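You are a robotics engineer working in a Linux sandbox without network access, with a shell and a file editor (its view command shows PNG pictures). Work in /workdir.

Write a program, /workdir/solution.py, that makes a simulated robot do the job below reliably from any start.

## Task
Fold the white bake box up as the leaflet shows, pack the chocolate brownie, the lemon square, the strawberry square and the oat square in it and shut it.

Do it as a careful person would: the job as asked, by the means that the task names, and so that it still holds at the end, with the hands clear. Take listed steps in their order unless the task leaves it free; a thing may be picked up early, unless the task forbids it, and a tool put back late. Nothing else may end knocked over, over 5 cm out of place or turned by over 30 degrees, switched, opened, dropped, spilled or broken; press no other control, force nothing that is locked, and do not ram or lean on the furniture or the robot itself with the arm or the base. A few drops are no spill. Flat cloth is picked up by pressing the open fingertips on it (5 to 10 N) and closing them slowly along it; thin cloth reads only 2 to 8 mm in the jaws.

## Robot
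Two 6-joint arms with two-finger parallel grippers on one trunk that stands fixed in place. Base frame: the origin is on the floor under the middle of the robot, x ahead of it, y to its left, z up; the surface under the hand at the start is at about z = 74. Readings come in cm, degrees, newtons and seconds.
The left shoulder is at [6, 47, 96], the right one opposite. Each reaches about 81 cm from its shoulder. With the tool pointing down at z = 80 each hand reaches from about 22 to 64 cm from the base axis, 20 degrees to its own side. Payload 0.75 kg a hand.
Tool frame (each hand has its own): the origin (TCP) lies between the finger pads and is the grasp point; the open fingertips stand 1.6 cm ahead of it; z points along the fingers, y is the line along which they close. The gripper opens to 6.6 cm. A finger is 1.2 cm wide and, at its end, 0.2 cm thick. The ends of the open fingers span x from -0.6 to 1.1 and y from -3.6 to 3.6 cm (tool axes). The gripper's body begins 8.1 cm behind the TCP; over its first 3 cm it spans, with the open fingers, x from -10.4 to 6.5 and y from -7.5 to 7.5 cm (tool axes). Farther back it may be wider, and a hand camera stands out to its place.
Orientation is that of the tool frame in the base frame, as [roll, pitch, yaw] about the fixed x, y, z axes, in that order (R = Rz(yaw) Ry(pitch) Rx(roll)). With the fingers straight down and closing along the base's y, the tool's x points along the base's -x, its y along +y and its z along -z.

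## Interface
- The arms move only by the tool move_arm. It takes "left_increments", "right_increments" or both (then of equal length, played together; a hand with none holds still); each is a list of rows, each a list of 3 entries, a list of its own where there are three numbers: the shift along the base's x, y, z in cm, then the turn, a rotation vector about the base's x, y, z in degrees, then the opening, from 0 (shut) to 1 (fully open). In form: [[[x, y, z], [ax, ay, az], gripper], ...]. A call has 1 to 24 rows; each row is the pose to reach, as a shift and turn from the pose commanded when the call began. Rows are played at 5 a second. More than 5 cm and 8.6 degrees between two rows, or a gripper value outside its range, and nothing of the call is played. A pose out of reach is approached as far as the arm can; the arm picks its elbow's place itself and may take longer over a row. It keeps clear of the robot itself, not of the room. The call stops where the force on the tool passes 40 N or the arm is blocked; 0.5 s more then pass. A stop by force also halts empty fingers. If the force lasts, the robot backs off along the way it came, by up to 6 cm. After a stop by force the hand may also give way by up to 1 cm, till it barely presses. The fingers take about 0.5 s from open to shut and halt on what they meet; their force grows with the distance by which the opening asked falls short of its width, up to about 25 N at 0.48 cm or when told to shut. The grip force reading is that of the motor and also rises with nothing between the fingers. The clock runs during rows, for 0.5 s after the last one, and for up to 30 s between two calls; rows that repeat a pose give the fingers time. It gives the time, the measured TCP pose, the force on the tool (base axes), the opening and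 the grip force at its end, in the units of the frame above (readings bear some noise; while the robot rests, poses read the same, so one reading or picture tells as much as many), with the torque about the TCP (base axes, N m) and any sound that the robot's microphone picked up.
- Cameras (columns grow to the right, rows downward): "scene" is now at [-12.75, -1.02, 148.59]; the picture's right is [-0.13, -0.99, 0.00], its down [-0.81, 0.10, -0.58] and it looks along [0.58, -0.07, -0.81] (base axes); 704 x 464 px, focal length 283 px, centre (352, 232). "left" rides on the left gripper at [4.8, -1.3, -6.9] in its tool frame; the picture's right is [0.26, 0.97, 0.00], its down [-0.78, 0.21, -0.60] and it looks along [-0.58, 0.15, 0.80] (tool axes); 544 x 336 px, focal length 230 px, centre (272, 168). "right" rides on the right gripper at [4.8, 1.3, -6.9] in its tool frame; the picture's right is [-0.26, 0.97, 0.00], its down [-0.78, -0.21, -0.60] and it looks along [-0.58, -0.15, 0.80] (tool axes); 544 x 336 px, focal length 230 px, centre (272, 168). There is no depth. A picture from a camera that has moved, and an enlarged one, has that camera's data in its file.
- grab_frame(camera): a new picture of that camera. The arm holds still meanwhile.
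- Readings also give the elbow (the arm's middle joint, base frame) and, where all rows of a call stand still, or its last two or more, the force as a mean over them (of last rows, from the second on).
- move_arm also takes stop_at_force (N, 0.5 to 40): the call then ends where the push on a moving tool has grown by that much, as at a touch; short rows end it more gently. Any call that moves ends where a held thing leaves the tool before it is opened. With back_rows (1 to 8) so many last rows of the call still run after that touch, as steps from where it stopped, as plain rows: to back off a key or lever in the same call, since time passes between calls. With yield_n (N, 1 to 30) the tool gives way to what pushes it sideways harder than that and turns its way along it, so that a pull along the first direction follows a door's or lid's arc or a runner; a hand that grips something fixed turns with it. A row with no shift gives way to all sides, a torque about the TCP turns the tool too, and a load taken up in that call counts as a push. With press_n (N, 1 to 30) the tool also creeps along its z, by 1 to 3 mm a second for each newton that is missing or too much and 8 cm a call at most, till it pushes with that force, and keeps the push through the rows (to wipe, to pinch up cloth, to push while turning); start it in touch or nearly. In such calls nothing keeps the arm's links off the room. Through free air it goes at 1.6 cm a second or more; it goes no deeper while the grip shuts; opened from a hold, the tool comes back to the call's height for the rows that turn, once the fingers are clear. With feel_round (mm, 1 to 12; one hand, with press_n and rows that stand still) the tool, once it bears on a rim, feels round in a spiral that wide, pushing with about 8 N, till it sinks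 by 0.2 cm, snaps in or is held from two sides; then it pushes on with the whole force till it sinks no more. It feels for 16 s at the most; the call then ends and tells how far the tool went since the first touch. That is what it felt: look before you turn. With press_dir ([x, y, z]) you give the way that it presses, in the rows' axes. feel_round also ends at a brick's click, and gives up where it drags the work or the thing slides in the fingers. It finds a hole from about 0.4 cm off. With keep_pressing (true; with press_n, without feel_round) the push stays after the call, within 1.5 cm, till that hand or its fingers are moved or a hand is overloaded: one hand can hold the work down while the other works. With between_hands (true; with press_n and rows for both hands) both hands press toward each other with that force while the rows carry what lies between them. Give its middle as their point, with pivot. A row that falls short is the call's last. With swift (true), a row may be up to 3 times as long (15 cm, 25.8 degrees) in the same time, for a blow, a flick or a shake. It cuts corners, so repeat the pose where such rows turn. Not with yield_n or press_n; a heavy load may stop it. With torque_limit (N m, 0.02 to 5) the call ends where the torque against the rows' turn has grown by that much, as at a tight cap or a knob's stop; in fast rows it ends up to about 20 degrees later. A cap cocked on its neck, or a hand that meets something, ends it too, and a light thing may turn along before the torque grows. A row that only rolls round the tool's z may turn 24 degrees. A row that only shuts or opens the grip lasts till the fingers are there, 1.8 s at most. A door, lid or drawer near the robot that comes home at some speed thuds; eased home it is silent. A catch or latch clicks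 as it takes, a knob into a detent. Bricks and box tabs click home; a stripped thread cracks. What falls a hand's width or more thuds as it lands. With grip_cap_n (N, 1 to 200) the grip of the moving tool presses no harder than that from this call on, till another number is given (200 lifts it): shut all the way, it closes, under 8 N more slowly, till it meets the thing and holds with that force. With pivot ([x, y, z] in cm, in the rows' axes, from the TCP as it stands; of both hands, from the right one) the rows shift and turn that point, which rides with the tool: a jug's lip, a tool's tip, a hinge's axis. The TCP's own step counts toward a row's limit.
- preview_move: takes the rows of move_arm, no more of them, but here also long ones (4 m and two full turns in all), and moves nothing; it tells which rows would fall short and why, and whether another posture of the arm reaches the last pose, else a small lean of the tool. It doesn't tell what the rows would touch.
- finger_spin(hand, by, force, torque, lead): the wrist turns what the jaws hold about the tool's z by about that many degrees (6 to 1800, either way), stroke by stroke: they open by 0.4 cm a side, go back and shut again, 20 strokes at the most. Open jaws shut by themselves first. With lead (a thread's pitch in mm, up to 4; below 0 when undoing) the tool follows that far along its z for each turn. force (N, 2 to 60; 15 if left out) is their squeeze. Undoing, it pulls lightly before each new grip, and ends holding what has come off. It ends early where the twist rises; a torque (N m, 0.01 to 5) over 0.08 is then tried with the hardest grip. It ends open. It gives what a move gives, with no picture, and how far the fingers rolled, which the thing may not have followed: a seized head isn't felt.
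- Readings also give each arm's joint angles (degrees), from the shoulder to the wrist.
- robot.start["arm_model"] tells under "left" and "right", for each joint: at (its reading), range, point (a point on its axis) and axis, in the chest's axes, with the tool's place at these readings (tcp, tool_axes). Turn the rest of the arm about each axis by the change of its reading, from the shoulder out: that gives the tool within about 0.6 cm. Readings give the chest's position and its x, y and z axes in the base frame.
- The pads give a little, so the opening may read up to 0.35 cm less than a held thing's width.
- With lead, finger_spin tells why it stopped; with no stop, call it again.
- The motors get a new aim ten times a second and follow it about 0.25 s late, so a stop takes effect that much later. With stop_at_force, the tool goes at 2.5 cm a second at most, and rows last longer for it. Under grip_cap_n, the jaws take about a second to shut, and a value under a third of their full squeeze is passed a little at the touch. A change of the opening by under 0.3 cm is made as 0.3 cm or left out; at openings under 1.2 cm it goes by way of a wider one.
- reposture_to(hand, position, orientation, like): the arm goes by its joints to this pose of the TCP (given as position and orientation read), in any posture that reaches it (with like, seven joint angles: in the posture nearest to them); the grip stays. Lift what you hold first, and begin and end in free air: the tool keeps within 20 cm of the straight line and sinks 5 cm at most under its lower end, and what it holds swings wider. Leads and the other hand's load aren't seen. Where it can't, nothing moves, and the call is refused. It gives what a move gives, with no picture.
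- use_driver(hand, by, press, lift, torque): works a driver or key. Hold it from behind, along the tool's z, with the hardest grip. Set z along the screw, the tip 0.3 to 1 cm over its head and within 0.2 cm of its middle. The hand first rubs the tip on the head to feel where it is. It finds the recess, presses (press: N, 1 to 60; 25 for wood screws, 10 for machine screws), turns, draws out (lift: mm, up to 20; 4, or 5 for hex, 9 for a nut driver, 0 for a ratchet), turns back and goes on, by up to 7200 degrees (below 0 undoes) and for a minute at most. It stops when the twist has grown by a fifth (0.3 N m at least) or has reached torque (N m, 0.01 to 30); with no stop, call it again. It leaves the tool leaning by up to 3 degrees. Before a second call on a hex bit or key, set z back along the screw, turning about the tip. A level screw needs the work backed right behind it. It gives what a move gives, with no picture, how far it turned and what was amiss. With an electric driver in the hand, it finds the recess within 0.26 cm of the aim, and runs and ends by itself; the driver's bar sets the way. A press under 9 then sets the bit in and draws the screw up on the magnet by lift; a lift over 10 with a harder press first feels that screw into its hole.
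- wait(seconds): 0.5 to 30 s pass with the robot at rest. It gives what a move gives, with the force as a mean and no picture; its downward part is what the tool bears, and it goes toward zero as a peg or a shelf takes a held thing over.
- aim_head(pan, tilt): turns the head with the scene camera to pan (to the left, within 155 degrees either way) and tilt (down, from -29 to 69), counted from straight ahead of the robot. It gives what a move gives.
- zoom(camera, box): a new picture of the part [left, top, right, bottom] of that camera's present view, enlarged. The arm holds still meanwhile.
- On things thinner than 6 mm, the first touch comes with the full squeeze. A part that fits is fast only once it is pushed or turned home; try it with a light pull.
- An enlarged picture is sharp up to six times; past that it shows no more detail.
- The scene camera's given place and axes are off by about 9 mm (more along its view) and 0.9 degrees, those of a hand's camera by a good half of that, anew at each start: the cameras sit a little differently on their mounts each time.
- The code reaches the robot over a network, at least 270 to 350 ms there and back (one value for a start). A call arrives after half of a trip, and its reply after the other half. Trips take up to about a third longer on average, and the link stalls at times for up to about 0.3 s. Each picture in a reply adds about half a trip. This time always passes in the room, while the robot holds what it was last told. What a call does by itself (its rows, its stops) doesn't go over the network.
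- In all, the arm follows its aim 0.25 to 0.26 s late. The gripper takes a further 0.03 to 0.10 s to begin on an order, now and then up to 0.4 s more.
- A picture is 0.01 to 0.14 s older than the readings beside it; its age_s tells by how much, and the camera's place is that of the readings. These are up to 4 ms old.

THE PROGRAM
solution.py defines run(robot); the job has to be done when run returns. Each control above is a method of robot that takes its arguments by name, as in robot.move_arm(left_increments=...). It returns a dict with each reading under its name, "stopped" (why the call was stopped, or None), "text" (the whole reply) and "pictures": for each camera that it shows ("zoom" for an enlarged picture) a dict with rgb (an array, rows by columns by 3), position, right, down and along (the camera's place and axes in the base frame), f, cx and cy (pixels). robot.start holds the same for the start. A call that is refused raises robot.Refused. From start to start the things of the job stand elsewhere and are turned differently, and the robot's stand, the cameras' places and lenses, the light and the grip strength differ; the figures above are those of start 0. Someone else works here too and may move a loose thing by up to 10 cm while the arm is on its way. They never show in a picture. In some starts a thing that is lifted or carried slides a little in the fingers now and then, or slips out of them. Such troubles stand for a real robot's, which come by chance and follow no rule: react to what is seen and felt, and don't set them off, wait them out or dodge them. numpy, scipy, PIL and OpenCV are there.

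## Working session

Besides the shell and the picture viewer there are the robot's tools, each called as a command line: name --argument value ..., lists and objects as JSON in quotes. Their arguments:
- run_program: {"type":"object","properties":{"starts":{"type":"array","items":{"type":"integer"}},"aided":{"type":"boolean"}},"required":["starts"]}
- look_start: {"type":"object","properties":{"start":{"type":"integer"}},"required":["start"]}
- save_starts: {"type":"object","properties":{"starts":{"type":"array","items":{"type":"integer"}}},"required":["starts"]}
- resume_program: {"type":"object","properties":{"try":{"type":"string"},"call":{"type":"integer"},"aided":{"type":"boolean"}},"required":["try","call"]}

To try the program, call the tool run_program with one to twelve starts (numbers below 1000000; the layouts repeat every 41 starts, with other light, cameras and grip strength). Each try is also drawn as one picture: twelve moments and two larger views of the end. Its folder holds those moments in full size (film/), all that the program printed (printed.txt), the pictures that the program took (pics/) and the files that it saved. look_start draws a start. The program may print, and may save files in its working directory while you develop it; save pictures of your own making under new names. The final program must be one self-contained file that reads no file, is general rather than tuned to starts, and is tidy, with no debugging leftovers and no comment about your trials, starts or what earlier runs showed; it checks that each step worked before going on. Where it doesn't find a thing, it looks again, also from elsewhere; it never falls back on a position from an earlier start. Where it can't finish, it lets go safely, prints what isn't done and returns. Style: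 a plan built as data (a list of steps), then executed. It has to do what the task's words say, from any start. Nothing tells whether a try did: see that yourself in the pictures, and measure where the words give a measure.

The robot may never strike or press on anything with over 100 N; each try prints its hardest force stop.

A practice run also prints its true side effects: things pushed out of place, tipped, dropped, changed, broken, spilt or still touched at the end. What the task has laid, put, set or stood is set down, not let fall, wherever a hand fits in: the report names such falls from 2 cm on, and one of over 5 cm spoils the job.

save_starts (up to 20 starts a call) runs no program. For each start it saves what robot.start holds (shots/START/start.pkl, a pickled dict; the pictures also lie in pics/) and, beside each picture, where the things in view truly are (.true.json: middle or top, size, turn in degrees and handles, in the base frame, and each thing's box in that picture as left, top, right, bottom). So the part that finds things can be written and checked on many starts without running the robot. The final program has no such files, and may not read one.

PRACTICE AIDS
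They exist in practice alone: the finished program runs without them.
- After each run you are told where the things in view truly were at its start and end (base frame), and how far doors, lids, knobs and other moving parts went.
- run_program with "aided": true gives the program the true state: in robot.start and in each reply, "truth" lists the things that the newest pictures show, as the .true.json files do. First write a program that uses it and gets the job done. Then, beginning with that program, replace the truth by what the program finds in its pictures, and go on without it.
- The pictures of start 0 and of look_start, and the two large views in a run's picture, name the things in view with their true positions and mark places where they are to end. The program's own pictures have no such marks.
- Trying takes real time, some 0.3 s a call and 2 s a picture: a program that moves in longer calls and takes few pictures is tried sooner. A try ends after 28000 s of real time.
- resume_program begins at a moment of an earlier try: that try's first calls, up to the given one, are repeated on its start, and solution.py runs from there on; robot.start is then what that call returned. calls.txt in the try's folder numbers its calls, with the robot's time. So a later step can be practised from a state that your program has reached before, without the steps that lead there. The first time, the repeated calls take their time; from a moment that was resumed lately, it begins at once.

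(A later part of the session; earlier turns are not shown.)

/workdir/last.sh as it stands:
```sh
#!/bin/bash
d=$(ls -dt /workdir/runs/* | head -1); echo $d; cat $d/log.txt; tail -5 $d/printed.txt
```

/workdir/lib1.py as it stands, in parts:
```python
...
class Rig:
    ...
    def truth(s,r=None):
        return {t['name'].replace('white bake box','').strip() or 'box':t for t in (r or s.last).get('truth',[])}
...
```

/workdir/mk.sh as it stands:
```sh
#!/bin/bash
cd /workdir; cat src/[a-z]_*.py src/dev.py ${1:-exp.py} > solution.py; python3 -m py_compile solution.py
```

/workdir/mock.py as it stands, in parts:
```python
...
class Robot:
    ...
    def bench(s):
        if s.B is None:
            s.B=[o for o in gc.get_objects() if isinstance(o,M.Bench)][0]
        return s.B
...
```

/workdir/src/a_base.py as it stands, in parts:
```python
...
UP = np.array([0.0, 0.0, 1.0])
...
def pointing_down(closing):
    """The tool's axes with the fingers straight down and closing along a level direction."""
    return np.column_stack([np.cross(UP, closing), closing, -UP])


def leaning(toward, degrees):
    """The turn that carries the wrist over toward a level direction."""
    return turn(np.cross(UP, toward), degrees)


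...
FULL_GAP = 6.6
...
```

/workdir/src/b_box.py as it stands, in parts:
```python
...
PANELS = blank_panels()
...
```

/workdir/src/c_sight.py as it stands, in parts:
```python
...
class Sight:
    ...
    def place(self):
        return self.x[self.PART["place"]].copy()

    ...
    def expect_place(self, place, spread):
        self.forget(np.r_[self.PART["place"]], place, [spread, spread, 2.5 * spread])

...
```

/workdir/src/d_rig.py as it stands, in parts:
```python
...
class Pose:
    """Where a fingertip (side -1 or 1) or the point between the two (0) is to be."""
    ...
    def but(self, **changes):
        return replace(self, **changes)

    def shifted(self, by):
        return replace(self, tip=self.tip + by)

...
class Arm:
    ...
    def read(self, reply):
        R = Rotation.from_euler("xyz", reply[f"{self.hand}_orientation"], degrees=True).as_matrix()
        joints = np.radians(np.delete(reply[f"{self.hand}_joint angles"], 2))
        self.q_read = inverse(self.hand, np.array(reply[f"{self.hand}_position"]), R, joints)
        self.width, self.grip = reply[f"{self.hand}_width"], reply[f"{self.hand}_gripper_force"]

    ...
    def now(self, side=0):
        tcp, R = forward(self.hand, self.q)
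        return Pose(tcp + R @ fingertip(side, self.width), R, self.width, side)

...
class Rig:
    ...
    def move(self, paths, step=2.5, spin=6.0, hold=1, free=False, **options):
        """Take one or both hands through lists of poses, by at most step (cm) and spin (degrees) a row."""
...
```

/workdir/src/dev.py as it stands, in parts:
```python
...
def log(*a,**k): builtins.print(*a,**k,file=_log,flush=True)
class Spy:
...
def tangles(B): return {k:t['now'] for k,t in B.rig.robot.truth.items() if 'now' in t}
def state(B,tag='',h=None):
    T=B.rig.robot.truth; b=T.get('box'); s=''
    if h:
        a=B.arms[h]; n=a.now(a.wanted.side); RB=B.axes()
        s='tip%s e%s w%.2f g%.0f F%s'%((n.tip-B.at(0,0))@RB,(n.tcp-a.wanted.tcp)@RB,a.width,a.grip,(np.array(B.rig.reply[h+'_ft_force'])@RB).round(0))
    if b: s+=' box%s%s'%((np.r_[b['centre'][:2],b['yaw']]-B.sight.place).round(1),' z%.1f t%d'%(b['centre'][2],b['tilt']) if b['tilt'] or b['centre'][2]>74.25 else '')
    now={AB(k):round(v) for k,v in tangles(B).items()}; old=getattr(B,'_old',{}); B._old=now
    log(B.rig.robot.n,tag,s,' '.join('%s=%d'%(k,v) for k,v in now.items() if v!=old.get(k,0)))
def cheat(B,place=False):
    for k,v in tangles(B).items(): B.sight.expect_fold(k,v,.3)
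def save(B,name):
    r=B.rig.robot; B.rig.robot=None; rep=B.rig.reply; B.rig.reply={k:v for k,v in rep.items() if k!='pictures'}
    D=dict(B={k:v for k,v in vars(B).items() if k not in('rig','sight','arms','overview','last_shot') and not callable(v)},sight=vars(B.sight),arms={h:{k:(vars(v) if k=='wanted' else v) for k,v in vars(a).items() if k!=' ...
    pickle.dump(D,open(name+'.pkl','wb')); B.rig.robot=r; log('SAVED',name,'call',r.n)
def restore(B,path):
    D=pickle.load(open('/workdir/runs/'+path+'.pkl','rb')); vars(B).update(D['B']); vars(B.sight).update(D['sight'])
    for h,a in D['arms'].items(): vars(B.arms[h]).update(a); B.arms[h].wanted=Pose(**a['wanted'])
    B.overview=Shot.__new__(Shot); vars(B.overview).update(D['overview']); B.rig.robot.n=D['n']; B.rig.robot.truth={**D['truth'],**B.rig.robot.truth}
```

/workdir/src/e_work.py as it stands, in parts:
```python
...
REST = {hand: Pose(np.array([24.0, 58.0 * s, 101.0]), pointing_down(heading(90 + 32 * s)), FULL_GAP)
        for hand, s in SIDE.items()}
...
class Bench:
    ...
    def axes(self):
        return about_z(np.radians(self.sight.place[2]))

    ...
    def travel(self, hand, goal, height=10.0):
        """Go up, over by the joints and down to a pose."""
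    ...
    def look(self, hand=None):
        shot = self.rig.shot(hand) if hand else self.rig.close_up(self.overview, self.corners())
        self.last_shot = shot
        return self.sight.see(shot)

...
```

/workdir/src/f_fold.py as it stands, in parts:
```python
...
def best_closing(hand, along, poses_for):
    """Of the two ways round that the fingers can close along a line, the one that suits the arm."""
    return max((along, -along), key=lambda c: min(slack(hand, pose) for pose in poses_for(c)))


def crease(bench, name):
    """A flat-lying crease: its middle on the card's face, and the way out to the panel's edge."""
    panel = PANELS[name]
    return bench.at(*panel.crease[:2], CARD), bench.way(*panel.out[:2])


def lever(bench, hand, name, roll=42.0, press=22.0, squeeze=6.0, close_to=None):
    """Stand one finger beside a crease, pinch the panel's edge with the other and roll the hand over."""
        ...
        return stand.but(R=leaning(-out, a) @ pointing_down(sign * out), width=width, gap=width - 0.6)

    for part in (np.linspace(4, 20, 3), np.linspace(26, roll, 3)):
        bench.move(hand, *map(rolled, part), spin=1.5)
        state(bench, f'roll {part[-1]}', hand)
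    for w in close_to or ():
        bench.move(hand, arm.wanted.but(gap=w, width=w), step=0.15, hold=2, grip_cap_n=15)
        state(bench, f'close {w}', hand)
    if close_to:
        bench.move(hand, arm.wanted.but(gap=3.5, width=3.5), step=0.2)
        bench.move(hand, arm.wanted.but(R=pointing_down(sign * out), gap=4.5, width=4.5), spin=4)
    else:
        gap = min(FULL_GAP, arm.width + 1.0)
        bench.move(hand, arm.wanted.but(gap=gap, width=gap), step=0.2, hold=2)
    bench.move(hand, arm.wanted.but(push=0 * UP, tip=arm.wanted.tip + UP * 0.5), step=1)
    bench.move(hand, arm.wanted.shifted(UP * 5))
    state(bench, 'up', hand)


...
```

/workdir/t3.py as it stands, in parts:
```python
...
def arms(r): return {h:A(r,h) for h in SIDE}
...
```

```bash
cd /workdir; cat src/c_sight.py
```

```text
# --------------------------------------------------------------------------
# Seeing the box
# --------------------------------------------------------------------------

FINGER_HULL = [(1.7, (-0.6, 0.9), (-0.1, 0.3)), (-3.8, (-1.9, 2.2), (-0.2, 2.3)), (-6.0, (-2.5, 2.6), (-1.0, 3.6))]


def sample(image, uv):
    if not uv.size:
        return np.zeros(uv.shape[:-1] + image.shape[2:], image.dtype)
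    rows = np.float32(uv).reshape(len(uv), -1, 2)
    values = cv2.remap(image, rows[..., 0], rows[..., 1], cv2.INTER_LINEAR, borderMode=cv2.BORDER_REPLICATE)
    return values.reshape(uv.shape[:-1] + image.shape[2:])


class Shot:
    """A picture, with its camera and with the arms as they stood."""

    def __init__(self, picture, hand, arms):
        self.hand, self.rgb = hand, picture["rgb"]
        self.f, self.centre = picture["f"], np.array([picture["cx"], picture["cy"]]) - 0.5
        self.R = Rotation.from_matrix(np.transpose([picture["right"], picture["down"], picture["along"]])).as_matrix()
        self.p = np.array(picture["position"], float)
        self.arms = {name: (arm.q_read, arm.width) for name, arm in arms.items()}
        grey = cv2.GaussianBlur(self.rgb.astype(np.float32).mean(2), (0, 0), 0.8)
        self.grey = grey / np.float32(np.percentile(grey, 95))
        self.blocked = np.zeros(grey.shape, np.uint8)
        if hand:
            tcp, R = forward(hand, arms[hand].q_read)
            self.R, self.p = R.T @ self.R, (self.p - tcp) @ R

    def pixels(self, seen):
        """Where points that are given in the camera's frame lie in the picture."""
        return seen[..., :2] / np.maximum(seen[..., 2:], 0.5) * self.f + self.centre

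    def rays(self, every):
        """The directions of a grid of pixels in the camera's frame."""
        v, u = np.mgrid[:self.grey.shape[0]:every, :self.grey.shape[1]:every] + (every - 1) / 2
        return unit(np.dstack([u - self.centre[0], v - self.centre[1], np.full(u.shape, self.f)]))

    def clear(self, uv):
        inside = (uv > 2).all(-1) & (uv < np.array(self.grey.shape[::-1]) - 3).all(-1)
        return inside & (sample(self.blocked, uv) == 0)


class Sight:
    """One estimate, with its uncertainty, of the arms' and cameras' errors and of the box's place and folds.

    Each arm has six joint offsets and a turn and shift of its camera; the scene camera has a turn and shift.
    """
    PART = {"left": slice(0, 12), "right": slice(12, 24), "scene": slice(24, 30), "place": slice(30, 33),
            "folds": slice(33, 33 + len(PANELS))}
    SHAKE = np.array([0.002] * 3 + [0.04] * 3)

    def __init__(self):
        arm = np.r_[np.radians([1, 1, 1, 3, 2, 3]), [0.006] * 3, [0.4] * 3]
        spread = np.r_[arm, arm, [0.012] * 3, [0.8] * 3, 2, 2, 3, [0.01] * len(PANELS)]
        self.x, self.P = np.zeros(len(spread)), np.diag(spread ** 2)

    def offsets(self, hand):
        return self.x[self.PART[hand]][:6]

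    @property
    def place(self):
        return self.x[self.PART["place"]].copy()

    @property
    def folds(self):
        return self.x[self.PART["folds"]].copy()

    def fold(self, name):
        return self.folds[NUMBER[name]]

    def forget(self, index, value, spread):
        self.x[index] = value
        self.P[index], self.P[:, index] = 0, 0
        self.P[index, index] = np.square(spread)

    def expect_place(self, place, spread):
        self.forget(np.r_[self.PART["place"]], place, [spread, spread, 2.5 * spread])

    def expect_fold(self, name, angle, spread):
        self.forget(self.PART["folds"].start + NUMBER[name], angle, spread)

    def camera(self, shot, x=None):
        """The true axes and place of a shot's camera in the base frame."""
        x = self.x if x is None else x
        error = x[self.PART[shot.hand or "scene"]]
        if not shot.hand:
            return rotation(error[:3]) @ shot.R, shot.p + error[3:]
        tcp, R = forward(shot.hand, shot.arms[shot.hand][0] + error[:6])
        return R @ rotation(error[6:9]) @ shot.R, tcp + R @ (shot.p + error[9:])

    def eye(self, shot, x):
        """The same in the box's frame."""
        (R, p), place = self.camera(shot, x), x[self.PART["place"]]
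        box = about_z(np.radians(place[2]))
        return box.T @ R, (p - [*place[:2], TABLE]) @ box

    def eye_slopes(self, shot, x):
        """How the camera's turn, its shift and the folds follow each entry of the estimate."""
        R, p = self.eye(shot, x)
        slopes = np.zeros((6 + len(PANELS), len(x)))
        slopes[6:, self.PART["folds"]] = np.eye(len(PANELS))
        for k in np.r_[self.PART[shot.hand or "scene"], self.PART["place"]]:
            moved, shifted = self.eye(shot, x + 1e-4 * np.eye(len(x))[k])
            slopes[:6, k] = np.r_[(R.T @ moved)[[2, 0, 1], [1, 2, 0]], shifted - p] / 1e-4
        return slopes

    def block_arms(self, shot):
        """Mark the parts of the picture that the robot covers."""
        R, p = self.camera(shot)
        shot.blocked[:] = 0
        for hand, (q, width) in shot.arms.items():
            q = q + self.offsets(hand)
            if hand == shot.hand:
                tcp, axes = forward(hand, q)
                for s in (-1, 1):
                    rings = [[(x, s * (y + width / 2), z) for x in xs for y in ys] for z, xs, ys in FINGER_HULL]
                    for a, b in zip(rings, rings[1:]):
                        seen = (np.linspace(a, b, 6).reshape(-1, 3) @ axes.T + tcp - p) @ R
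                        cv2.fillConvexPoly(shot.blocked, cv2.convexHull(np.int32(shot.pixels(seen))), 1)
                continue
            balls = arm_spheres(hand, q, width)
            seen = (balls[:, :3] - p) @ R
            tangent = np.sqrt(np.maximum((seen ** 2).sum(1) - (balls[:, 3] + 0.7) ** 2, 0))
            shot.blocked |= cv2.resize(np.uint8((shot.rays(4) @ seen.T > tangent).any(2)), shot.grey.shape[::-1])
        shot.blocked = cv2.dilate(shot.blocked, np.ones((11, 11), np.uint8))

    @staticmethod
    def outline(shot, R, p, folds):
        """The cut edges as the camera sees them: points, pixels, outward normals there, and which are in view."""
        frames = panel_frames(folds)
        turns, shifts = frames[0][EDGE_PANEL], frames[1][EDGE_PANEL]
        face = np.sign(((p - shifts) * turns[:, :, 2]).sum(1))
        points = np.einsum("nij,nj->ni", turns, EDGE_POINT + np.outer(face, UP * CARD / 2)) + shifts
        out = np.einsum("nij,nj->ni", turns, EDGE_OUT)
        seen = (points - p) @ R
        uv = shot.pixels(seen)
        normal = unit((shot.pixels(seen + 0.05 * np.cross(out, turns[:, :, 2]) @ R) - uv)[:, ::-1] * [1, -1])
        normal *= np.sign((normal * (shot.pixels(seen + 0.05 * out @ R) - uv)).sum(1))[:, None]
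        return points, uv, normal, (seen[:, 2] > 2) & ~hidden_by_panels(points, EDGE_PANEL, p, frames)

    def rough_fit(self, shot, x):
        """The likeliest of many guesses at where the camera stands to the box."""
        R, p = self.eye(shot, x)
        points, _, normal, shown = self.outline(shot, R, p, x[self.PART["folds"]])
        points, normal, slopes = points[shown], normal[shown], self.eye_slopes(shot, x)[:6]
        spread = slopes @ self.P @ slopes.T + np.diag(self.SHAKE ** 2)
        root, random = np.linalg.cholesky(spread), np.random.default_rng(0)
        pixels_per_cm = shot.f / np.median(np.linalg.norm(points - p, axis=1))
        best = np.zeros(6)
        for scale, blur in ((1.2, 0.5), (0.4, 0.3), (0.15, 0.15)):
            soft = cv2.GaussianBlur(np.minimum(shot.grey, 0.7), (0, 0), max(1.5, blur * pixels_per_cm))
            slope = np.dstack([cv2.Sobel(soft, -1, 1, 0), cv2.Sobel(soft, -1, 0, 1)])
            draws = np.vstack([best, best + scale * random.standard_normal((700, 6))])
            moves = draws @ root.T
            uv = shot.pixels((points - p - moves[:, None, 3:]) @ (R @ rotation(moves[:, :3])))
            score = (np.maximum(-(sample(slope, uv) * normal).sum(-1), 0) * shot.clear(uv)).sum(1)
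            best = draws[np.argmax(score * (1 - 0.004 * (draws ** 2).sum(1)))]
        return x + self.P @ slopes.T @ np.linalg.solve(spread, root @ best)

    def match(self, shot, x, reach):
        """Pair edge points with the steps from light to dark that lie within reach (pixels) of them."""
        _, uv, normal, shown = self.outline(shot, *self.eye(shot, x), x[self.PART["folds"]])
        which = np.flatnonzero(shown & shot.clear(uv))
        uv, normal, steps = uv[which], normal[which], np.arange(-reach - 1, reach + 1.1, 0.5)
        profile = sample(shot.grey, uv[:, None] + steps[:, None] * normal[:, None])
        drop, steps = profile[:, :-4] - profile[:, 4:], steps[2:-2]
        k = np.clip(np.argmax(drop * np.exp(-0.5 * (steps / reach) ** 2), 1), 1, len(steps) - 2)
        a, b, c = (drop[np.arange(len(k)), k + i] for i in (-1, 0, 1))
        offset = steps[k] + 0.5 * np.clip((a - c) / (2 * (a - 2 * b + c) - 1e-9), -1, 1)
        return which, uv + offset[:, None] * normal, normal, np.clip(b / 0.15, 0, 1) ** 2

    def equations(self, shot, x, matched, reach):
        """The normal equations of one shot's matches, and each match's weight."""
        which, targets, normal, strength = matched
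        (R, p), folds = self.eye(shot, x), x[self.PART["folds"]]
        points, (turns, shifts) = self.outline(shot, R, p, folds)[0][which], panel_frames(folds)
        seen = (points - p) @ R
        miss = ((shot.pixels(seen) - targets) * normal).sum(1)
        pull = shot.f / seen[:, 2:] * np.c_[normal, -(normal * seen[:, :2]).sum(1) / seen[:, 2]]
        axes = np.einsum("kij,kj->ki", turns, [panel.axis for panel in PANELS.values()])
        creases = np.einsum("kij,kj->ki", turns, [panel.crease for panel in PANELS.values()]) + shifts
        swing = np.radians(np.cross(axes, points[:, None] - creases)) * CARRIES[EDGE_PANEL[which], :, None]
        J = np.c_[np.cross(pull, seen), -pull @ R.T, np.einsum("ni,nki->nk", pull @ R.T, swing)]
        noise = np.hypot(0.8, 0.04 * np.linalg.norm(pull, axis=1))
        weight = strength / (1 + (miss / (noise * reach / 4)) ** 2) ** 2
        A, b = J.T @ (J * (weight / noise ** 2)[:, None]), J.T @ (weight * miss / noise ** 2)
        shake = self.SHAKE * (1 if shot.hand else 0.05)
        loss = A[:, :6] @ np.linalg.inv(A[:6, :6] + np.diag(shake ** -2))
        slopes = self.eye_slopes(shot, x)
        return slopes.T @ (A - loss @ A[:6]) @ slopes, slopes.T @ (b - loss @ b[:6]), weight

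    def refine(self, shots, x):
        """The estimate that best fits the shots and what is known, its uncertainty, and the last shot's weights."""
        known = np.linalg.inv(self.P)
        for reach in (10, 7, 5, 4, 4):
            matches = [self.match(shot, x, reach) for shot in shots]
            for _ in range(2):
                parts = [self.equations(shot, x, m, reach) for shot, m in zip(shots, matches)]
                total = known + sum(part[0] for part in parts)
                x = x - np.linalg.solve(total, known @ (x - self.x) + sum(part[1] for part in parts))
        return x, np.linalg.inv(total), parts[-1][2]

    def see(self, shot):
        """Take a shot in, if the box is found in it."""
        self.block_arms(shot)
        x, P, weight = self.refine([shot], self.rough_fit(shot, self.x))
        shot.found = (weight > 0.3).sum(), len(weight)
        if (weight > 0.3).sum() < max(25, 0.5 * len(weight)):
            return False
        self.x, self.P = x, (P + P.T) / 2
        return True

    def top_view(self, shot, height, scale, x_range=(10, 90), y_range=(-70, 90)):
        """The picture laid onto a level plane, rows along the base's x, and each pixel's place."""
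        R, p = self.camera(shot)
        x, y = np.meshgrid(np.arange(*x_range, 1 / scale), np.arange(*y_range, 1 / scale), indexing="ij")
        places = np.dstack([x, y, np.full(x.shape, height)])
        uv = shot.pixels((places - p) @ R)
        return sample(shot.rgb, uv).astype(np.float32), shot.clear(uv), places

    def search(self, shot):
        """Find the flat blank anywhere on the table by its light shape on dark ground."""
        self.block_arms(shot)
        rgb, clear, places = self.top_view(shot, TABLE + CARD, 2)
        grey = rgb.min(2)
        light = np.float32(np.clip(3.5 * grey / np.percentile(grey[clear], 97) - 1.75, -0.5, 0.5) * clear)
        best = (-np.inf, None)
        for yaw in range(-90, 91, 2):
            shape = np.zeros((161, 161), np.uint8)
            for panel in PANELS.values():
                corners = panel.outline @ about_z(np.radians(yaw))[:2, :2].T * 2 + 80
                cv2.fillPoly(shape, [np.int32(np.round(corners[:, ::-1]))], 1)
            rim = cv2.dilate(shape, np.ones((9, 9), np.uint8)) - shape
            score = cv2.filter2D(light, -1, np.float32(shape / shape.sum() - rim / rim.sum()),
                                 borderType=cv2.BORDER_CONSTANT)
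            at = np.unravel_index(np.argmax(score), score.shape)
            if score[at] > best[0]:
                best = (score[at], (*places[at][:2], yaw))
        self.expect_place(best[1], 1.0)
```

```bash
cd /workdir; ./last.sh | cut -c1-170 | head -40
```

```text
/workdir/runs/020_start8
134 pinch True tip[7.31 0.01 0.27] e[ 0.04 -0.06  0.  ] w5.77 g6 F[-1. -1. 22.] box[ 0.7 -0.   0.3] 
135 roll 20.0 tip[7.26 0.06 0.38] e[-0.18  0.08 -0.06] w5.04 g0 F[ 9. -2. 15.] box[ 0.6 -0.   0.3] 
136 roll 42.0 tip[7.03 0.01 0.45] e[-0.24  0.09 -0.05] w4.97 g0 F[ 9. -0. 16.] box[ 0.4 -0.   0.3] 
139 up tip[7.5  0.11 6.2 ] e[0.29 0.08 0.4 ] w5.95 g0 F[-0. -0. -2.] box[0.3 0.1 0.3] 
144 pinch True tip[7.36 0.09 0.29] e[-0.04 -0.02  0.02] w5.67 g6 F[-2. -1. 21.] box[ 0.6 -0.1  0.5] 
145 roll 20.0 tip[7.25 0.12 0.36] e[-0.28  0.08 -0.08] w4.93 g0 F[ 6. -1. 18.] box[ 0.5 -0.1  0.5] rs=2
146 roll 42.0 tip[7.12 0.08 0.45] e[-0.25  0.14 -0.08] w4.79 g0 F[ 9. -0. 16.] box[ 0.4 -0.1  0.5] 
149 up tip[7.61 0.21 6.11] e[0.32 0.15 0.32] w5.77 g0 F[ 0. -0. -2.] box[ 0.3 -0.   0.5] 
154 pinch True tip[-6.69  0.01  0.3 ] e[-0.34  0.05  0.03] w5.71 g5 F[ 2. -0. 13.] box[ 0.   0.1 -0.1] ls=38
155 roll 20.0 tip[-6.89  0.03  0.3 ] e[-0.37  0.08 -0.14] w4.58 g0 F[-9.  1. 20.] box[ 0.   0.1 -0.1] ls=71
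156 roll 42.0 tip[-6.08  0.13  0.34] e[ 0.25  0.15 -0.21] w3.95 g0 F[-15.   0.  28.] box[ 0.7 -0.1 -1.1] ls=95
157 close 3.4 tip[-5.82  0.14  0.34] e[0.3  0.16 0.01] w3.36 g0 F[-17.   2.  30.] box[ 0.9 -0.1 -0.1] ls=103
158 close 2.6 tip[-5.82  0.17  0.36] e[ 0.42  0.18 -0.05] w2.27 g0 F[-14.  -1.  28.] box[ 1.  -0.1 -1.1] ls=116
159 close 1.9 tip[-5.8   0.16  0.35] e[0.39 0.17 0.01] w1.71 g0 F[-15.   1.  29.] box[ 1.  -0.1 -1.1] ls=122
160 close 1.3 tip[-5.78  0.15  0.36] e[0.37 0.15 0.07] w1.23 g3 F[-17.  -0.  31.] box[ 1.  -0.2 -1.1] lfe=-3 ls=136 lbe=-3
  !! 161 stops so far: 1, the hardest at 46 N stopped in row 2 (left hand): the force on the tool passed its limit at 46 N (the readings are from after the stop); the com
    self.play(arms, rows[first:first + 24], options)
    ~~~~~~~~~^^^^^^^^^^^^^^^^^^^^^^^^^^^^^^^^^^^^^^^
  File "solution.py", line 673, in play
    raise Trouble(f"a move ended early ({reply['stopped'] or 'out of reach'})")
<run_path>.Trouble: a move ended early (stopped in row 2 (left hand): the force on the tool passed its limit at 46 N (the readings are from after the stop); the commanded
```

View /workdir/runs/020_start8/film.png

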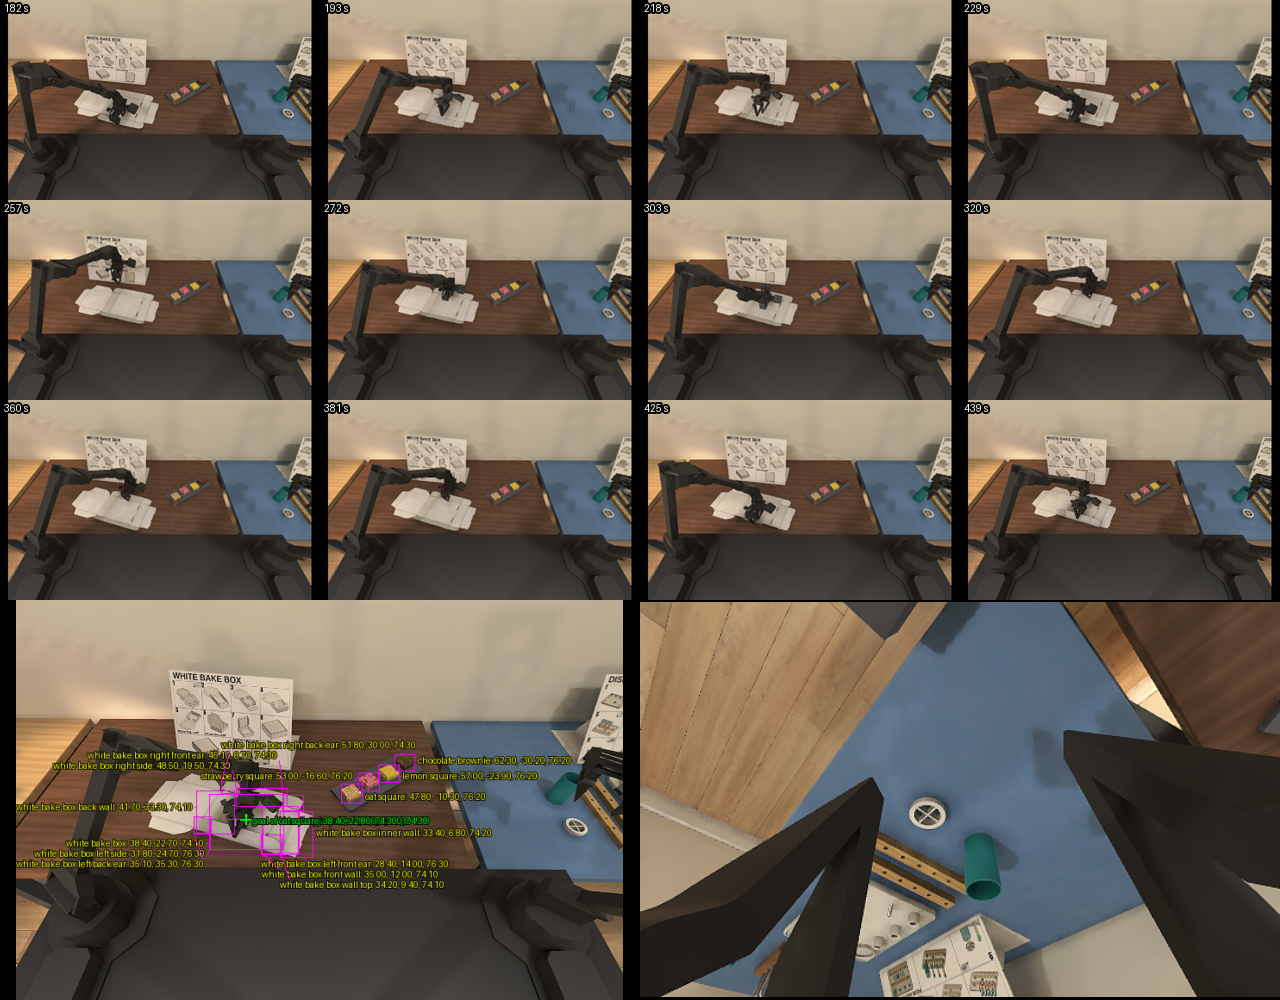

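```bash
cd /workdir; python3 - <<'E'
s=open('src/f_fold.py').read()
a=s.index("    if close_to:\n"); b=s.index("    bench.move(hand, arm.wanted.but(push=0 * UP, tip")
s=s[:a]+'''    bench.move(hand, arm.wanted.but(push=-8 * UP), hold=0)
    if close_to:
        bench.move(hand, arm.wanted.but(R=leaning(-out, 20) @ pointing_down(sign * out), gap=3.0, width=3.0),
                   arm.wanted.but(R=pointing_down(sign * out), gap=4.5, width=4.5), spin=2)
    else:
        gap = min(FULL_GAP, arm.width + 1.0)
        bench.move(hand, arm.wanted.but(gap=gap, width=gap), step=0.2, hold=2)
'''+s[b:]
open('src/f_fold.py','w').write(s)
E
cat > exp.py <<'E'
def trial(B,h,name,lean,squeeze,spin,press=22,outer=0,inset=1.0):
    arm=B.arms[h]; length=PANELS[name].length
    middle,out=crease(B,name)
    def poses(c):
        st=Pose(middle-out*inset,leaning(-out,lean)@pointing_down(c),FULL_GAP,-int(np.sign(c@out)))
        return st,st.but(R=leaning(-out,42)@pointing_down(c))
    c=best_closing(h,out,poses); st=poses(c)[0]
    if np.linalg.norm(arm.wanted.tip-st.tip)>4: B.travel(h,st.shifted(UP*6),7); B.look(h); middle,out=crease(B,name); c=out*np.sign(c@out); st=poses(c)[0]
    B.move(h,st.shifted(UP*1.5),st.shifted(UP*.1),step=.8)
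    B.move(h,st.but(push=-press*UP),step=.5,hold=2)
    st=st.but(tip=np.r_[arm.now(st.side).tip[:2],st.tip[2]],push=-press*UP,gap=length+inset-.8,width=length+inset)
    B.move(h,st,step=.1,hold=5,grip_cap_n=squeeze)
    z=[arm.now(s).tip[2]-74 for s in(st.side,-st.side)]; w,g=arm.width,arm.grip
    B.move(h,st.but(R=leaning(-out,11)@pointing_down(c),width=w,gap=w-.6),spin=spin,hold=1)
    z2=[arm.now(s).tip[2]-74 for s in(st.side,-st.side)]
    log(B.rig.robot.n,name,(lean,squeeze,spin),'z %.2f %.2f w%.2f g%.0f -> z %.2f %.2f w%.2f g%.0f'%(*z,w,g,*z2,arm.width,arm.grip),'ANGLE',tangles(B).get(name))
    B.move(h,arm.wanted.but(push=0*UP,gap=6.6,width=6.6),arm.wanted.but(push=0*UP,gap=6.6,width=6.6).shifted(UP*2))
def run(robot):
    B=Bench(Spy(robot)); restore(B,'018_start8/sides'); h='left'
    def rest():
        B.travel(h,REST[h],24); cheat(B); B.sight.expect_place(B.sight.place,1); ok=B.look(); state(B,f'look {ok} {B.last_shot.found}')
    for lean,sq,spin in((-2.6,6,1.5),(-4.5,6,1.5),(-6.5,6,1.5),(-4.5,10,1.5),(-6.5,10,1.5),(-4.5,14,1.5),(-6.5,14,1.5),(-4.5,6,6),(-6.5,10,6),(-6.5,14,6),(-4.5,4,3)):
        trial(B,h,'right side',lean,sq,spin)
    cheat(B); B.sight.expect_place(B.sight.place,1)
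    lever(B,h,'left side',close_to=(2.6,1.3)); rest()
    save(B,'sides')
E
./mk.sh; python3 mock.py 8 2>&1 | tail -3
```

```text
mock ok; limit rows 0 [] []
```

resume_program --try "018_start8" --call 128 --aided true

```text
start 8: the program ran to its end; ended at 514 s after 74 calls; force stops 0; side effects: none; picture: runs/021_start8/film.png
truly, at the start (base frame, cm): white bake box middle [40.4, 20.9, 74.1], turned -14.0 degrees; chocolate brownie middle [62.3, -30.2, 76.2], turned 37.0 degrees; white bake box inside top [40.4, 21.1, 74.3], turned -14.0 degrees; lemon square middle [57.0, -23.9, 76.2], turned 30.0 degrees; strawberry square middle [53.0, -16.6, 76.2], turned 36.0 degrees; oat square middle [47.8, -10.3, 76.2], turned 32.0 degrees; white bake box front wall middle [37.8, 10.1, 74.1], turned to -0.0 degrees (shut 90.0, open 0.0); white bake box wall top middle [37.1, 7.4, 74.1], turned to -0.0 degrees (shut 90.0, open 0.0); white bake box left front ear middle [27.4, 12.5, 74.1], turned to -0.0 degrees (shut 90.0, open 0.0); white bake box inner wall middle [36.5, 4.7, 74.1], turned to 0.0 degrees (shut 90.0, open 0.0); white bake box left side middle [30.1, 23.4, 74.1], turned to 0.0 degrees (shut 90.0, open 0.0); white bake box right front ear middle [48.1, 7.5, 74.1], turned to -0.0 degrees (shut 90.0, open 0.0); slate board middle [55.0, -20.2, 74.6], turned 34.0 degrees; white bake box right side middle [50.7, 18.4, 74.1], turned to 0.0 degrees (shut 90.0, open 0.0); white bake box back wall middle [43.0, 31.7, 74.1], turned to -0.0 degrees (shut 90.0, open 0.0); white bake box left back ear middle [32.7, 34.2, 74.1], turned to 0.0 degrees (shut 90.0, open 0.0)
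truly, at the end (base frame, cm): white bake box middle [31.8, 24.8, 74.2], turned -15.0 degrees; chocolate brownie middle [62.3, -30.2, 76.2], turned 37.0 degrees; white bake box inside top [31.8, 25.0, 74.3], turned -15.0 degrees; lemon square middle [57.0, -23.9, 76.2], turned 30.0 degrees; strawberry square middle [53.0, -16.6, 76.2], turned 36.0 degrees; oat square middle [47.8, -10.3, 76.2], turned 32.0 degrees; white bake box left lid wing middle [28.4, 48.6, 74.2], turned to 0.0 degrees (shut 90.0, open 0.0); white bake box lid flap middle [40.2, 55.6, 74.2], turned to 0.0 degrees (shut 90.0, open 0.0); white bake box left back ear middle [25.0, 38.2, 75.6], turned to -0.0 degrees (shut 90.0, open 0.0); white bake box lid middle [37.5, 45.8, 74.1], turned to 0.0 degrees (shut 90.0, open 0.0); white bake box back wall middle [34.7, 35.6, 74.2], turned to -0.0 degrees (shut 90.0, open 0.0); white bake box right lid wing middle [46.9, 43.5, 74.2], turned to 0.0 degrees (shut 90.0, open 0.0); cutlery cup middle [47.7, -78.0, 79.0], turned -90.0 degrees; white bake box left side middle [22.0, 27.5, 75.6], turned to 36.8 degrees (shut 90.0, open 0.0); white bake box right back ear middle [44.9, 32.7, 74.2], turned to 0.6 degrees (shut 90.0, open 0.0)
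truly, parts that move: white bake box front wall turns from 90 (shut) to 0 (open) degrees: -0 at the start, -0 to 0.1 on the way, 0.1 at the end; white bake box wall top turns from 90 (shut) to 0 (open) degrees: -0 at the start, -0 to -0 on the way, -0 at the end; white bake box left front ear turns from 90 (shut) to 0 (open) degrees: -0 at the start, -0 to -0 on the way, -0 at the end; white bake box inner wall turns from 90 (shut) to 0 (open) degrees: 0 at the start, 0 to 0 on the way, -0 at the end; white bake box left side turns from 90 (shut) to 0 (open) degrees: 0 at the start, 0 to 37.1 on the way, 36.8 at the end; white bake box right front ear turns from 90 (shut) to 0 (open) degrees: -0 at the start, -0 to 0.2 on the way, 0.2 at the end; white bake box right side turns from 90 (shut) to 0 (open) degrees: 0 at the start, -0.1 to 14.8 on the way, 0 at the end; white bake box back wall turns from 90 (shut) to 0 (open) degrees: -0 at the start, -0 to -0 on the way, -0 at the end
```

```bash
cd /workdir; ./last.sh | cut -c1-170 | head -40
```

```text
/workdir/runs/021_start8
135 right side (-2.6, 6, 1.5) z 0.31 0.10 w5.71 g6 -> z 0.34 1.39 w5.63 g5 ANGLE 14.8
140 right side (-4.5, 6, 1.5) z 0.29 0.05 w5.00 g0 -> z 0.29 1.11 w4.51 g0 ANGLE 0.0
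145 right side (-6.5, 6, 1.5) z 0.44 0.05 w5.14 g0 -> z 0.36 1.19 w4.48 g0 ANGLE -0.0
150 right side (-4.5, 10, 1.5) z 0.30 0.05 w5.14 g0 -> z 0.34 1.23 w4.69 g0 ANGLE -0.0
155 right side (-6.5, 10, 1.5) z 0.38 0.01 w5.08 g0 -> z 0.34 1.17 w4.41 g0 ANGLE -0.0
160 right side (-4.5, 14, 1.5) z 0.31 0.06 w5.00 g0 -> z 0.33 1.16 w4.48 g0 ANGLE -0.0
165 right side (-6.5, 14, 1.5) z 0.40 0.03 w5.00 g0 -> z 0.08 0.88 w4.27 g0 ANGLE -0.0
170 right side (-4.5, 6, 6) z 0.24 0.02 w5.18 g3 -> z 0.08 0.93 w4.58 g0 ANGLE -0.0
175 right side (-6.5, 10, 6) z 0.45 0.05 w5.11 g0 -> z 0.08 0.90 w4.44 g0 ANGLE -0.0
180 right side (-6.5, 14, 6) z 0.39 0.02 w5.04 g0 -> z 0.07 0.86 w4.23 g0 ANGLE -0.0
185 right side (-4.5, 4, 3) z 0.28 0.04 w5.21 g0 -> z 0.06 0.94 w4.76 g0 ANGLE -0.0
191 pinch False tip[-6.99  0.12  0.31] e[-0.28  0.04  0.04] w5.25 g1 F[ 2. -2. 19.] box[-6.4  2.4  2.3] rbe=1
192 roll 20.0 tip[-6.94  0.17  0.33] e[-0.36  0.12 -0.07] w4.38 g0 F[-11.   0.  20.] box[-6.4  2.4  2.3] 
193 roll 42.0 tip[-6.26  0.26  0.36] e[ 0.23  0.19 -0.21] w3.74 g0 F[-14.  -0.  26.] box[-5.8  2.3  2.3] 
194 close 2.6 tip[-6.02  0.29  0.37] e[ 0.35  0.2  -0.05] w2.24 g0 F[-15.   0.  30.] box[-5.5  2.3  2.3] 
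195 close 1.3 tip[-5.82  0.3   0.35] e[0.41 0.2  0.09] w1.36 g0 F[-17.   1.  31.] box[-5.4  2.3  2.3] 
199 up tip[-6.13 -0.13  5.96] e[ 0.21 -0.18  0.14] w4.48 g0 F[ 1.  1. -2.] box[-5.6  2.2  2.3] 
202 look False (np.int64(56), 559)  box[-5.6  2.2  2.3] 
SAVED sides call 202
```

```bash
cd /workdir; cat > exp.py <<'E'
def trial(B,h,name,lean,squeeze,spin,press=22,outer=0,inset=1.1):
    arm=B.arms[h]; length=PANELS[name].length
    middle,out=crease(B,name)
    def poses(c):
        st=Pose(middle-out*inset,leaning(-out,lean)@pointing_down(c),FULL_GAP,-int(np.sign(c@out)))
        return st,st.but(R=leaning(-out,42)@pointing_down(c))
    c=best_closing(h,out,poses); st=poses(c)[0]
    if np.linalg.norm(arm.wanted.tip-st.tip)>8: B.travel(h,st.shifted(UP*6),7)
    B.sight.expect_place(B.sight.place,.5); ok=B.look(h); middle,out=crease(B,name); c=out*np.sign(c@out); st=poses(c)[0]
    bx=lambda:(np.array(B.rig.robot.truth['box']['centre'][:2])-B.sight.place[:2])@B.axes()[:2,0]
    b0=bx()
    B.move(h,st.shifted(UP*1.5),st.shifted(UP*.1),st.but(push=-press*UP),step=.8,hold=2)
    st=st.but(tip=np.r_[arm.now(st.side).tip[:2],st.tip[2]],push=-press*UP,gap=length+inset-.8,width=length+inset)
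    B.move(h,st,step=.1,hold=4,grip_cap_n=squeeze)
    z=[arm.now(s).tip[2]-74 for s in(st.side,-st.side)]; w,g=arm.width,arm.grip; b1=bx()
    B.move(h,st.but(R=leaning(-out,11)@pointing_down(c),width=w,gap=w-.6),spin=spin,hold=1)
    z2=[arm.now(s).tip[2]-74 for s in(st.side,-st.side)]; b2=bx()
    m='z %.2f %.2f w%.2f g%.0f -> z %.2f %.2f w%.2f g%.0f'%(*z,w,g,*z2,arm.width,arm.grip),'ANGLE',tangles(B).get(name)
    up=arm.wanted.but(push=0*UP).shifted(UP*.5)
    B.move(h,up,up.but(gap=6.6,width=6.6).shifted(UP*.5),poses(c)[0].shifted(UP*6))
    log(B.rig.robot.n,ok,(lean,squeeze,spin),*m,np.array([b0,b1,b2,bx()]))
def run(robot):
    B=Bench(Spy(robot)); restore(B,'018_start8/sides'); h='left'
    def rest():
        B.travel(h,REST[h],24); cheat(B); B.sight.expect_place(B.sight.place,1); ok=B.look(); state(B,f'look {ok} {B.last_shot.found}')
    lever(B,h,'left side',close_to=(2.6,1.3)); rest()
    for lean,sq,spin in((-2.6,6,1.5),(-3.5,6,1.5),(-4.5,6,1.5),(-6,6,1.5),(-3.5,10,1.5),(-4.5,10,1.5),(-4.5,14,1.5),(-3.5,6,6),(-4.5,10,6),(-3.5,4,3)):
        trial(B,h,'right side',lean,sq,spin)
    save(B,'sides')
E
./mk.sh; python3 mock.py 8 2>&1 | tail -3
```

```text
mock ok; limit rows 0 [] []
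```

resume_program --try "018_start8" --call 128 --aided true

```text
start 8: the program ran to its end; ended at 526 s after 69 calls; force stops 0; side effects: bake box left front ear is still touched; picture: runs/022_start8/film.png
truly, at the start (base frame, cm): white bake box middle [40.4, 20.9, 74.1], turned -14.0 degrees; chocolate brownie middle [62.3, -30.2, 76.2], turned 37.0 degrees; white bake box inside top [40.4, 21.1, 74.3], turned -14.0 degrees; lemon square middle [57.0, -23.9, 76.2], turned 30.0 degrees; strawberry square middle [53.0, -16.6, 76.2], turned 36.0 degrees; oat square middle [47.8, -10.3, 76.2], turned 32.0 degrees; white bake box front wall middle [37.8, 10.1, 74.1], turned to -0.0 degrees (shut 90.0, open 0.0); white bake box wall top middle [37.1, 7.4, 74.1], turned to -0.0 degrees (shut 90.0, open 0.0); white bake box left front ear middle [27.4, 12.5, 74.1], turned to -0.0 degrees (shut 90.0, open 0.0); white bake box inner wall middle [36.5, 4.7, 74.1], turned to 0.0 degrees (shut 90.0, open 0.0); white bake box left side middle [30.1, 23.4, 74.1], turned to 0.0 degrees (shut 90.0, open 0.0); white bake box right front ear middle [48.1, 7.5, 74.1], turned to -0.0 degrees (shut 90.0, open 0.0); slate board middle [55.0, -20.2, 74.6], turned 34.0 degrees; white bake box right side middle [50.7, 18.4, 74.1], turned to 0.0 degrees (shut 90.0, open 0.0); white bake box back wall middle [43.0, 31.7, 74.1], turned to -0.0 degrees (shut 90.0, open 0.0); white bake box left back ear middle [32.7, 34.2, 74.1], turned to 0.0 degrees (shut 90.0, open 0.0)
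truly, at the end (base frame, cm): white bake box middle [31.0, 26.7, 74.2], turned -21.0 degrees; chocolate brownie middle [62.3, -30.2, 76.2], turned 37.0 degrees; white bake box inside top [31.1, 26.9, 74.3], turned -21.0 degrees; lemon square middle [57.0, -23.9, 76.2], turned 30.0 degrees; strawberry square middle [53.0, -16.6, 76.2], turned 36.0 degrees; oat square middle [47.8, -10.3, 76.2], turned 32.0 degrees; white bake box right side middle [41.0, 23.0, 74.2], turned to 0.0 degrees (shut 90.0, open 0.0); white bake box right front ear middle [37.0, 12.4, 74.2], turned to 0.1 degrees (shut 90.0, open 0.0); white bake box right back ear middle [44.9, 33.3, 74.2], turned to 0.1 degrees (shut 90.0, open 0.0); white bake box front wall middle [27.1, 16.3, 74.2], turned to 0.1 degrees (shut 90.0, open 0.0); white bake box back wall middle [35.0, 37.1, 74.2], turned to -0.0 degrees (shut 90.0, open 0.0); white bake box wall top middle [26.1, 13.7, 74.2], turned to -0.0 degrees (shut 90.0, open 0.0); white bake box left side middle [22.6, 29.9, 76.5], turned to 70.8 degrees (shut 90.0, open 0.0); white bake box inner wall middle [25.1, 11.1, 74.2], turned to 0.0 degrees (shut 90.0, open 0.0); white bake box left front ear middle [18.8, 19.3, 76.5], turned to 3.6 degrees (shut 90.0, open 0.0); white bake box left back ear middle [26.6, 40.2, 76.5], turned to 0.0 degrees (shut 90.0, open 0.0)
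truly, parts that move: white bake box front wall turns from 90 (shut) to 0 (open) degrees: -0 at the start, -0 to 0.1 on the way, 0.1 at the end; white bake box wall top turns from 90 (shut) to 0 (open) degrees: -0 at the start, -0 to -0 on the way, -0 at the end; white bake box left front ear turns from 90 (shut) to 0 (open) degrees: -0 at the start, -0 to 4.8 on the way, 3.6 at the end; white bake box inner wall turns from 90 (shut) to 0 (open) degrees: 0 at the start, 0 to 0 on the way, 0 at the end; white bake box left side turns from 90 (shut) to 0 (open) degrees: 0 at the start, 0 to 131.7 on the way, 70.8 at the end; white bake box right front ear turns from 90 (shut) to 0 (open) degrees: -0 at the start, -0 to 0.1 on the way, 0.1 at the end; white bake box right side turns from 90 (shut) to 0 (open) degrees: 0 at the start, 0 to 14.3 on the way, 0 at the end; white bake box back wall turns from 90 (shut) to 0 (open) degrees: -0 at the start, -0 to -0 on the way, -0 at the end
```

```bash
cd /workdir; ./last.sh | cut -c1-170 | head -40
```

```text
/workdir/runs/022_start8
134 pinch True tip[-6.85  0.08  0.31] e[-0.3   0.01  0.05] w5.67 g3 F[ 3. -2. 17.] box[0.1 0.2 0.3] 
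135 roll 20.0 tip[-7.03  0.09  0.34] e[-0.43  0.05 -0.05] w4.76 g0 F[-10.  -1.  19.] box[-0.   0.2  0.3] ls=67
136 roll 42.0 tip[-6.16  0.22  0.36] e[ 0.41  0.15 -0.24] w3.78 g0 F[-12.  -2.  24.] box[ 0.9  0.1 -0.7] ls=96
137 close 2.6 tip[-6.01  0.26  0.36] e[0.3  0.18 0.04] w2.52 g0 F[-17.   2.  31.] box[ 1.  -0.  -0.7] ls=112
138 close 1.3 tip[-5.88  0.25  0.34] e[0.44 0.16 0.04] w1.23 g0 F[-17.   1.  31.] box[ 1.1 -0.  -0.7] ls=132
142 up tip[-6.15 -0.18  6.02] e[ 0.19 -0.22  0.2 ] w4.55 g0 F[ 0.  1. -3.] box[ 1.  -0.  -0.7] ls=71
145 look True (np.int64(474), 562)  box[0.5 0.  0.1] 
152 True (-2.6, 6, 1.5) z 0.30 0.07 w5.67 g5 -> z 0.35 1.27 w5.08 g0 ANGLE 0.0 [0.44 0.66 0.66 0.21]
157 True (-3.5, 6, 1.5) z 0.32 0.05 w5.46 g5 -> z 0.33 1.35 w5.25 g6 ANGLE 14.3 [ 0.44  0.66  0.34 -0.32]
162 True (-4.5, 6, 1.5) z 0.30 0.05 w5.28 g3 -> z 0.28 1.18 w4.87 g0 ANGLE 0.0 [ 0.43  0.52 -0.17 -1.06]
167 True (-6, 6, 1.5) z 0.37 0.04 w5.18 g0 -> z 0.34 1.20 w4.65 g0 ANGLE 0.0 [ 0.44  0.44 -0.32 -0.9 ]
172 True (-3.5, 10, 1.5) z 0.28 0.01 w5.25 g4 -> z 0.34 1.29 w5.00 g10 ANGLE 13.3 [ 0.41  0.5   0.09 -0.35]
177 True (-4.5, 10, 1.5) z 0.27 0.03 w5.35 g4 -> z 0.32 1.24 w4.90 g0 ANGLE 0.0 [ 0.42  0.51 -0.15 -0.86]
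182 True (-4.5, 14, 1.5) z 0.28 0.03 w5.21 g3 -> z 0.30 1.15 w4.58 g0 ANGLE 0.0 [ 0.34  0.47 -0.14 -0.99]
187 True (-3.5, 6, 6) z 0.28 0.01 w5.35 g5 -> z 0.33 1.19 w4.72 g0 ANGLE 0.0 [ 0.38  0.61  0.29 -0.16]
192 True (-4.5, 10, 6) z 0.27 0.03 w5.21 g3 -> z 0.35 1.17 w4.44 g0 ANGLE 0.0 [ 0.38  0.47 -0.1  -0.05]
197 True (-3.5, 4, 3) z 0.27 0.01 w5.32 g8 -> z 0.34 1.21 w4.72 g0 ANGLE 0.0 [0.4  0.63 0.31 0.18]
SAVED sides call 197
```

```bash
cd /workdir; ls runs/022_start8/pics | tail -8; sed -n '148,158p' runs/022_start8/calls.txt | cut -c1-150; cat mont.py
```

```text
224_left.json
224_left.png
229_left.json
229_left.png
234_left.json
234_left.png
240_left.json
240_left.png
148 405.1 s grab_frame
149 408.5 s move_arm
150 417.0 s move_arm
151 420.5 s move_arm
152 422.7 s move_arm
153 423.1 s grab_frame
154 426.4 s move_arm
155 429.1 s move_arm
156 432.7 s move_arm
157 434.8 s move_arm
158 435.1 s grab_frame
import sys
from PIL import Image
cols=int(sys.argv[1]); sc=float(sys.argv[2]); fs=sys.argv[3:]
ims=[Image.open(f).convert('RGB') for f in fs]
ims=[i.resize((int(i.width*sc),int(i.height*sc)),Image.LANCZOS) for i in ims]
w=max(i.width for i in ims);h=max(i.height for i in ims)
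W=Image.new('RGB',(w*cols,h*((len(ims)+cols-1)//cols)))
for k,i in enumerate(ims): W.paste(i,(w*(k%cols),h*(k//cols)))
W.save('/tmp/m.png')
```

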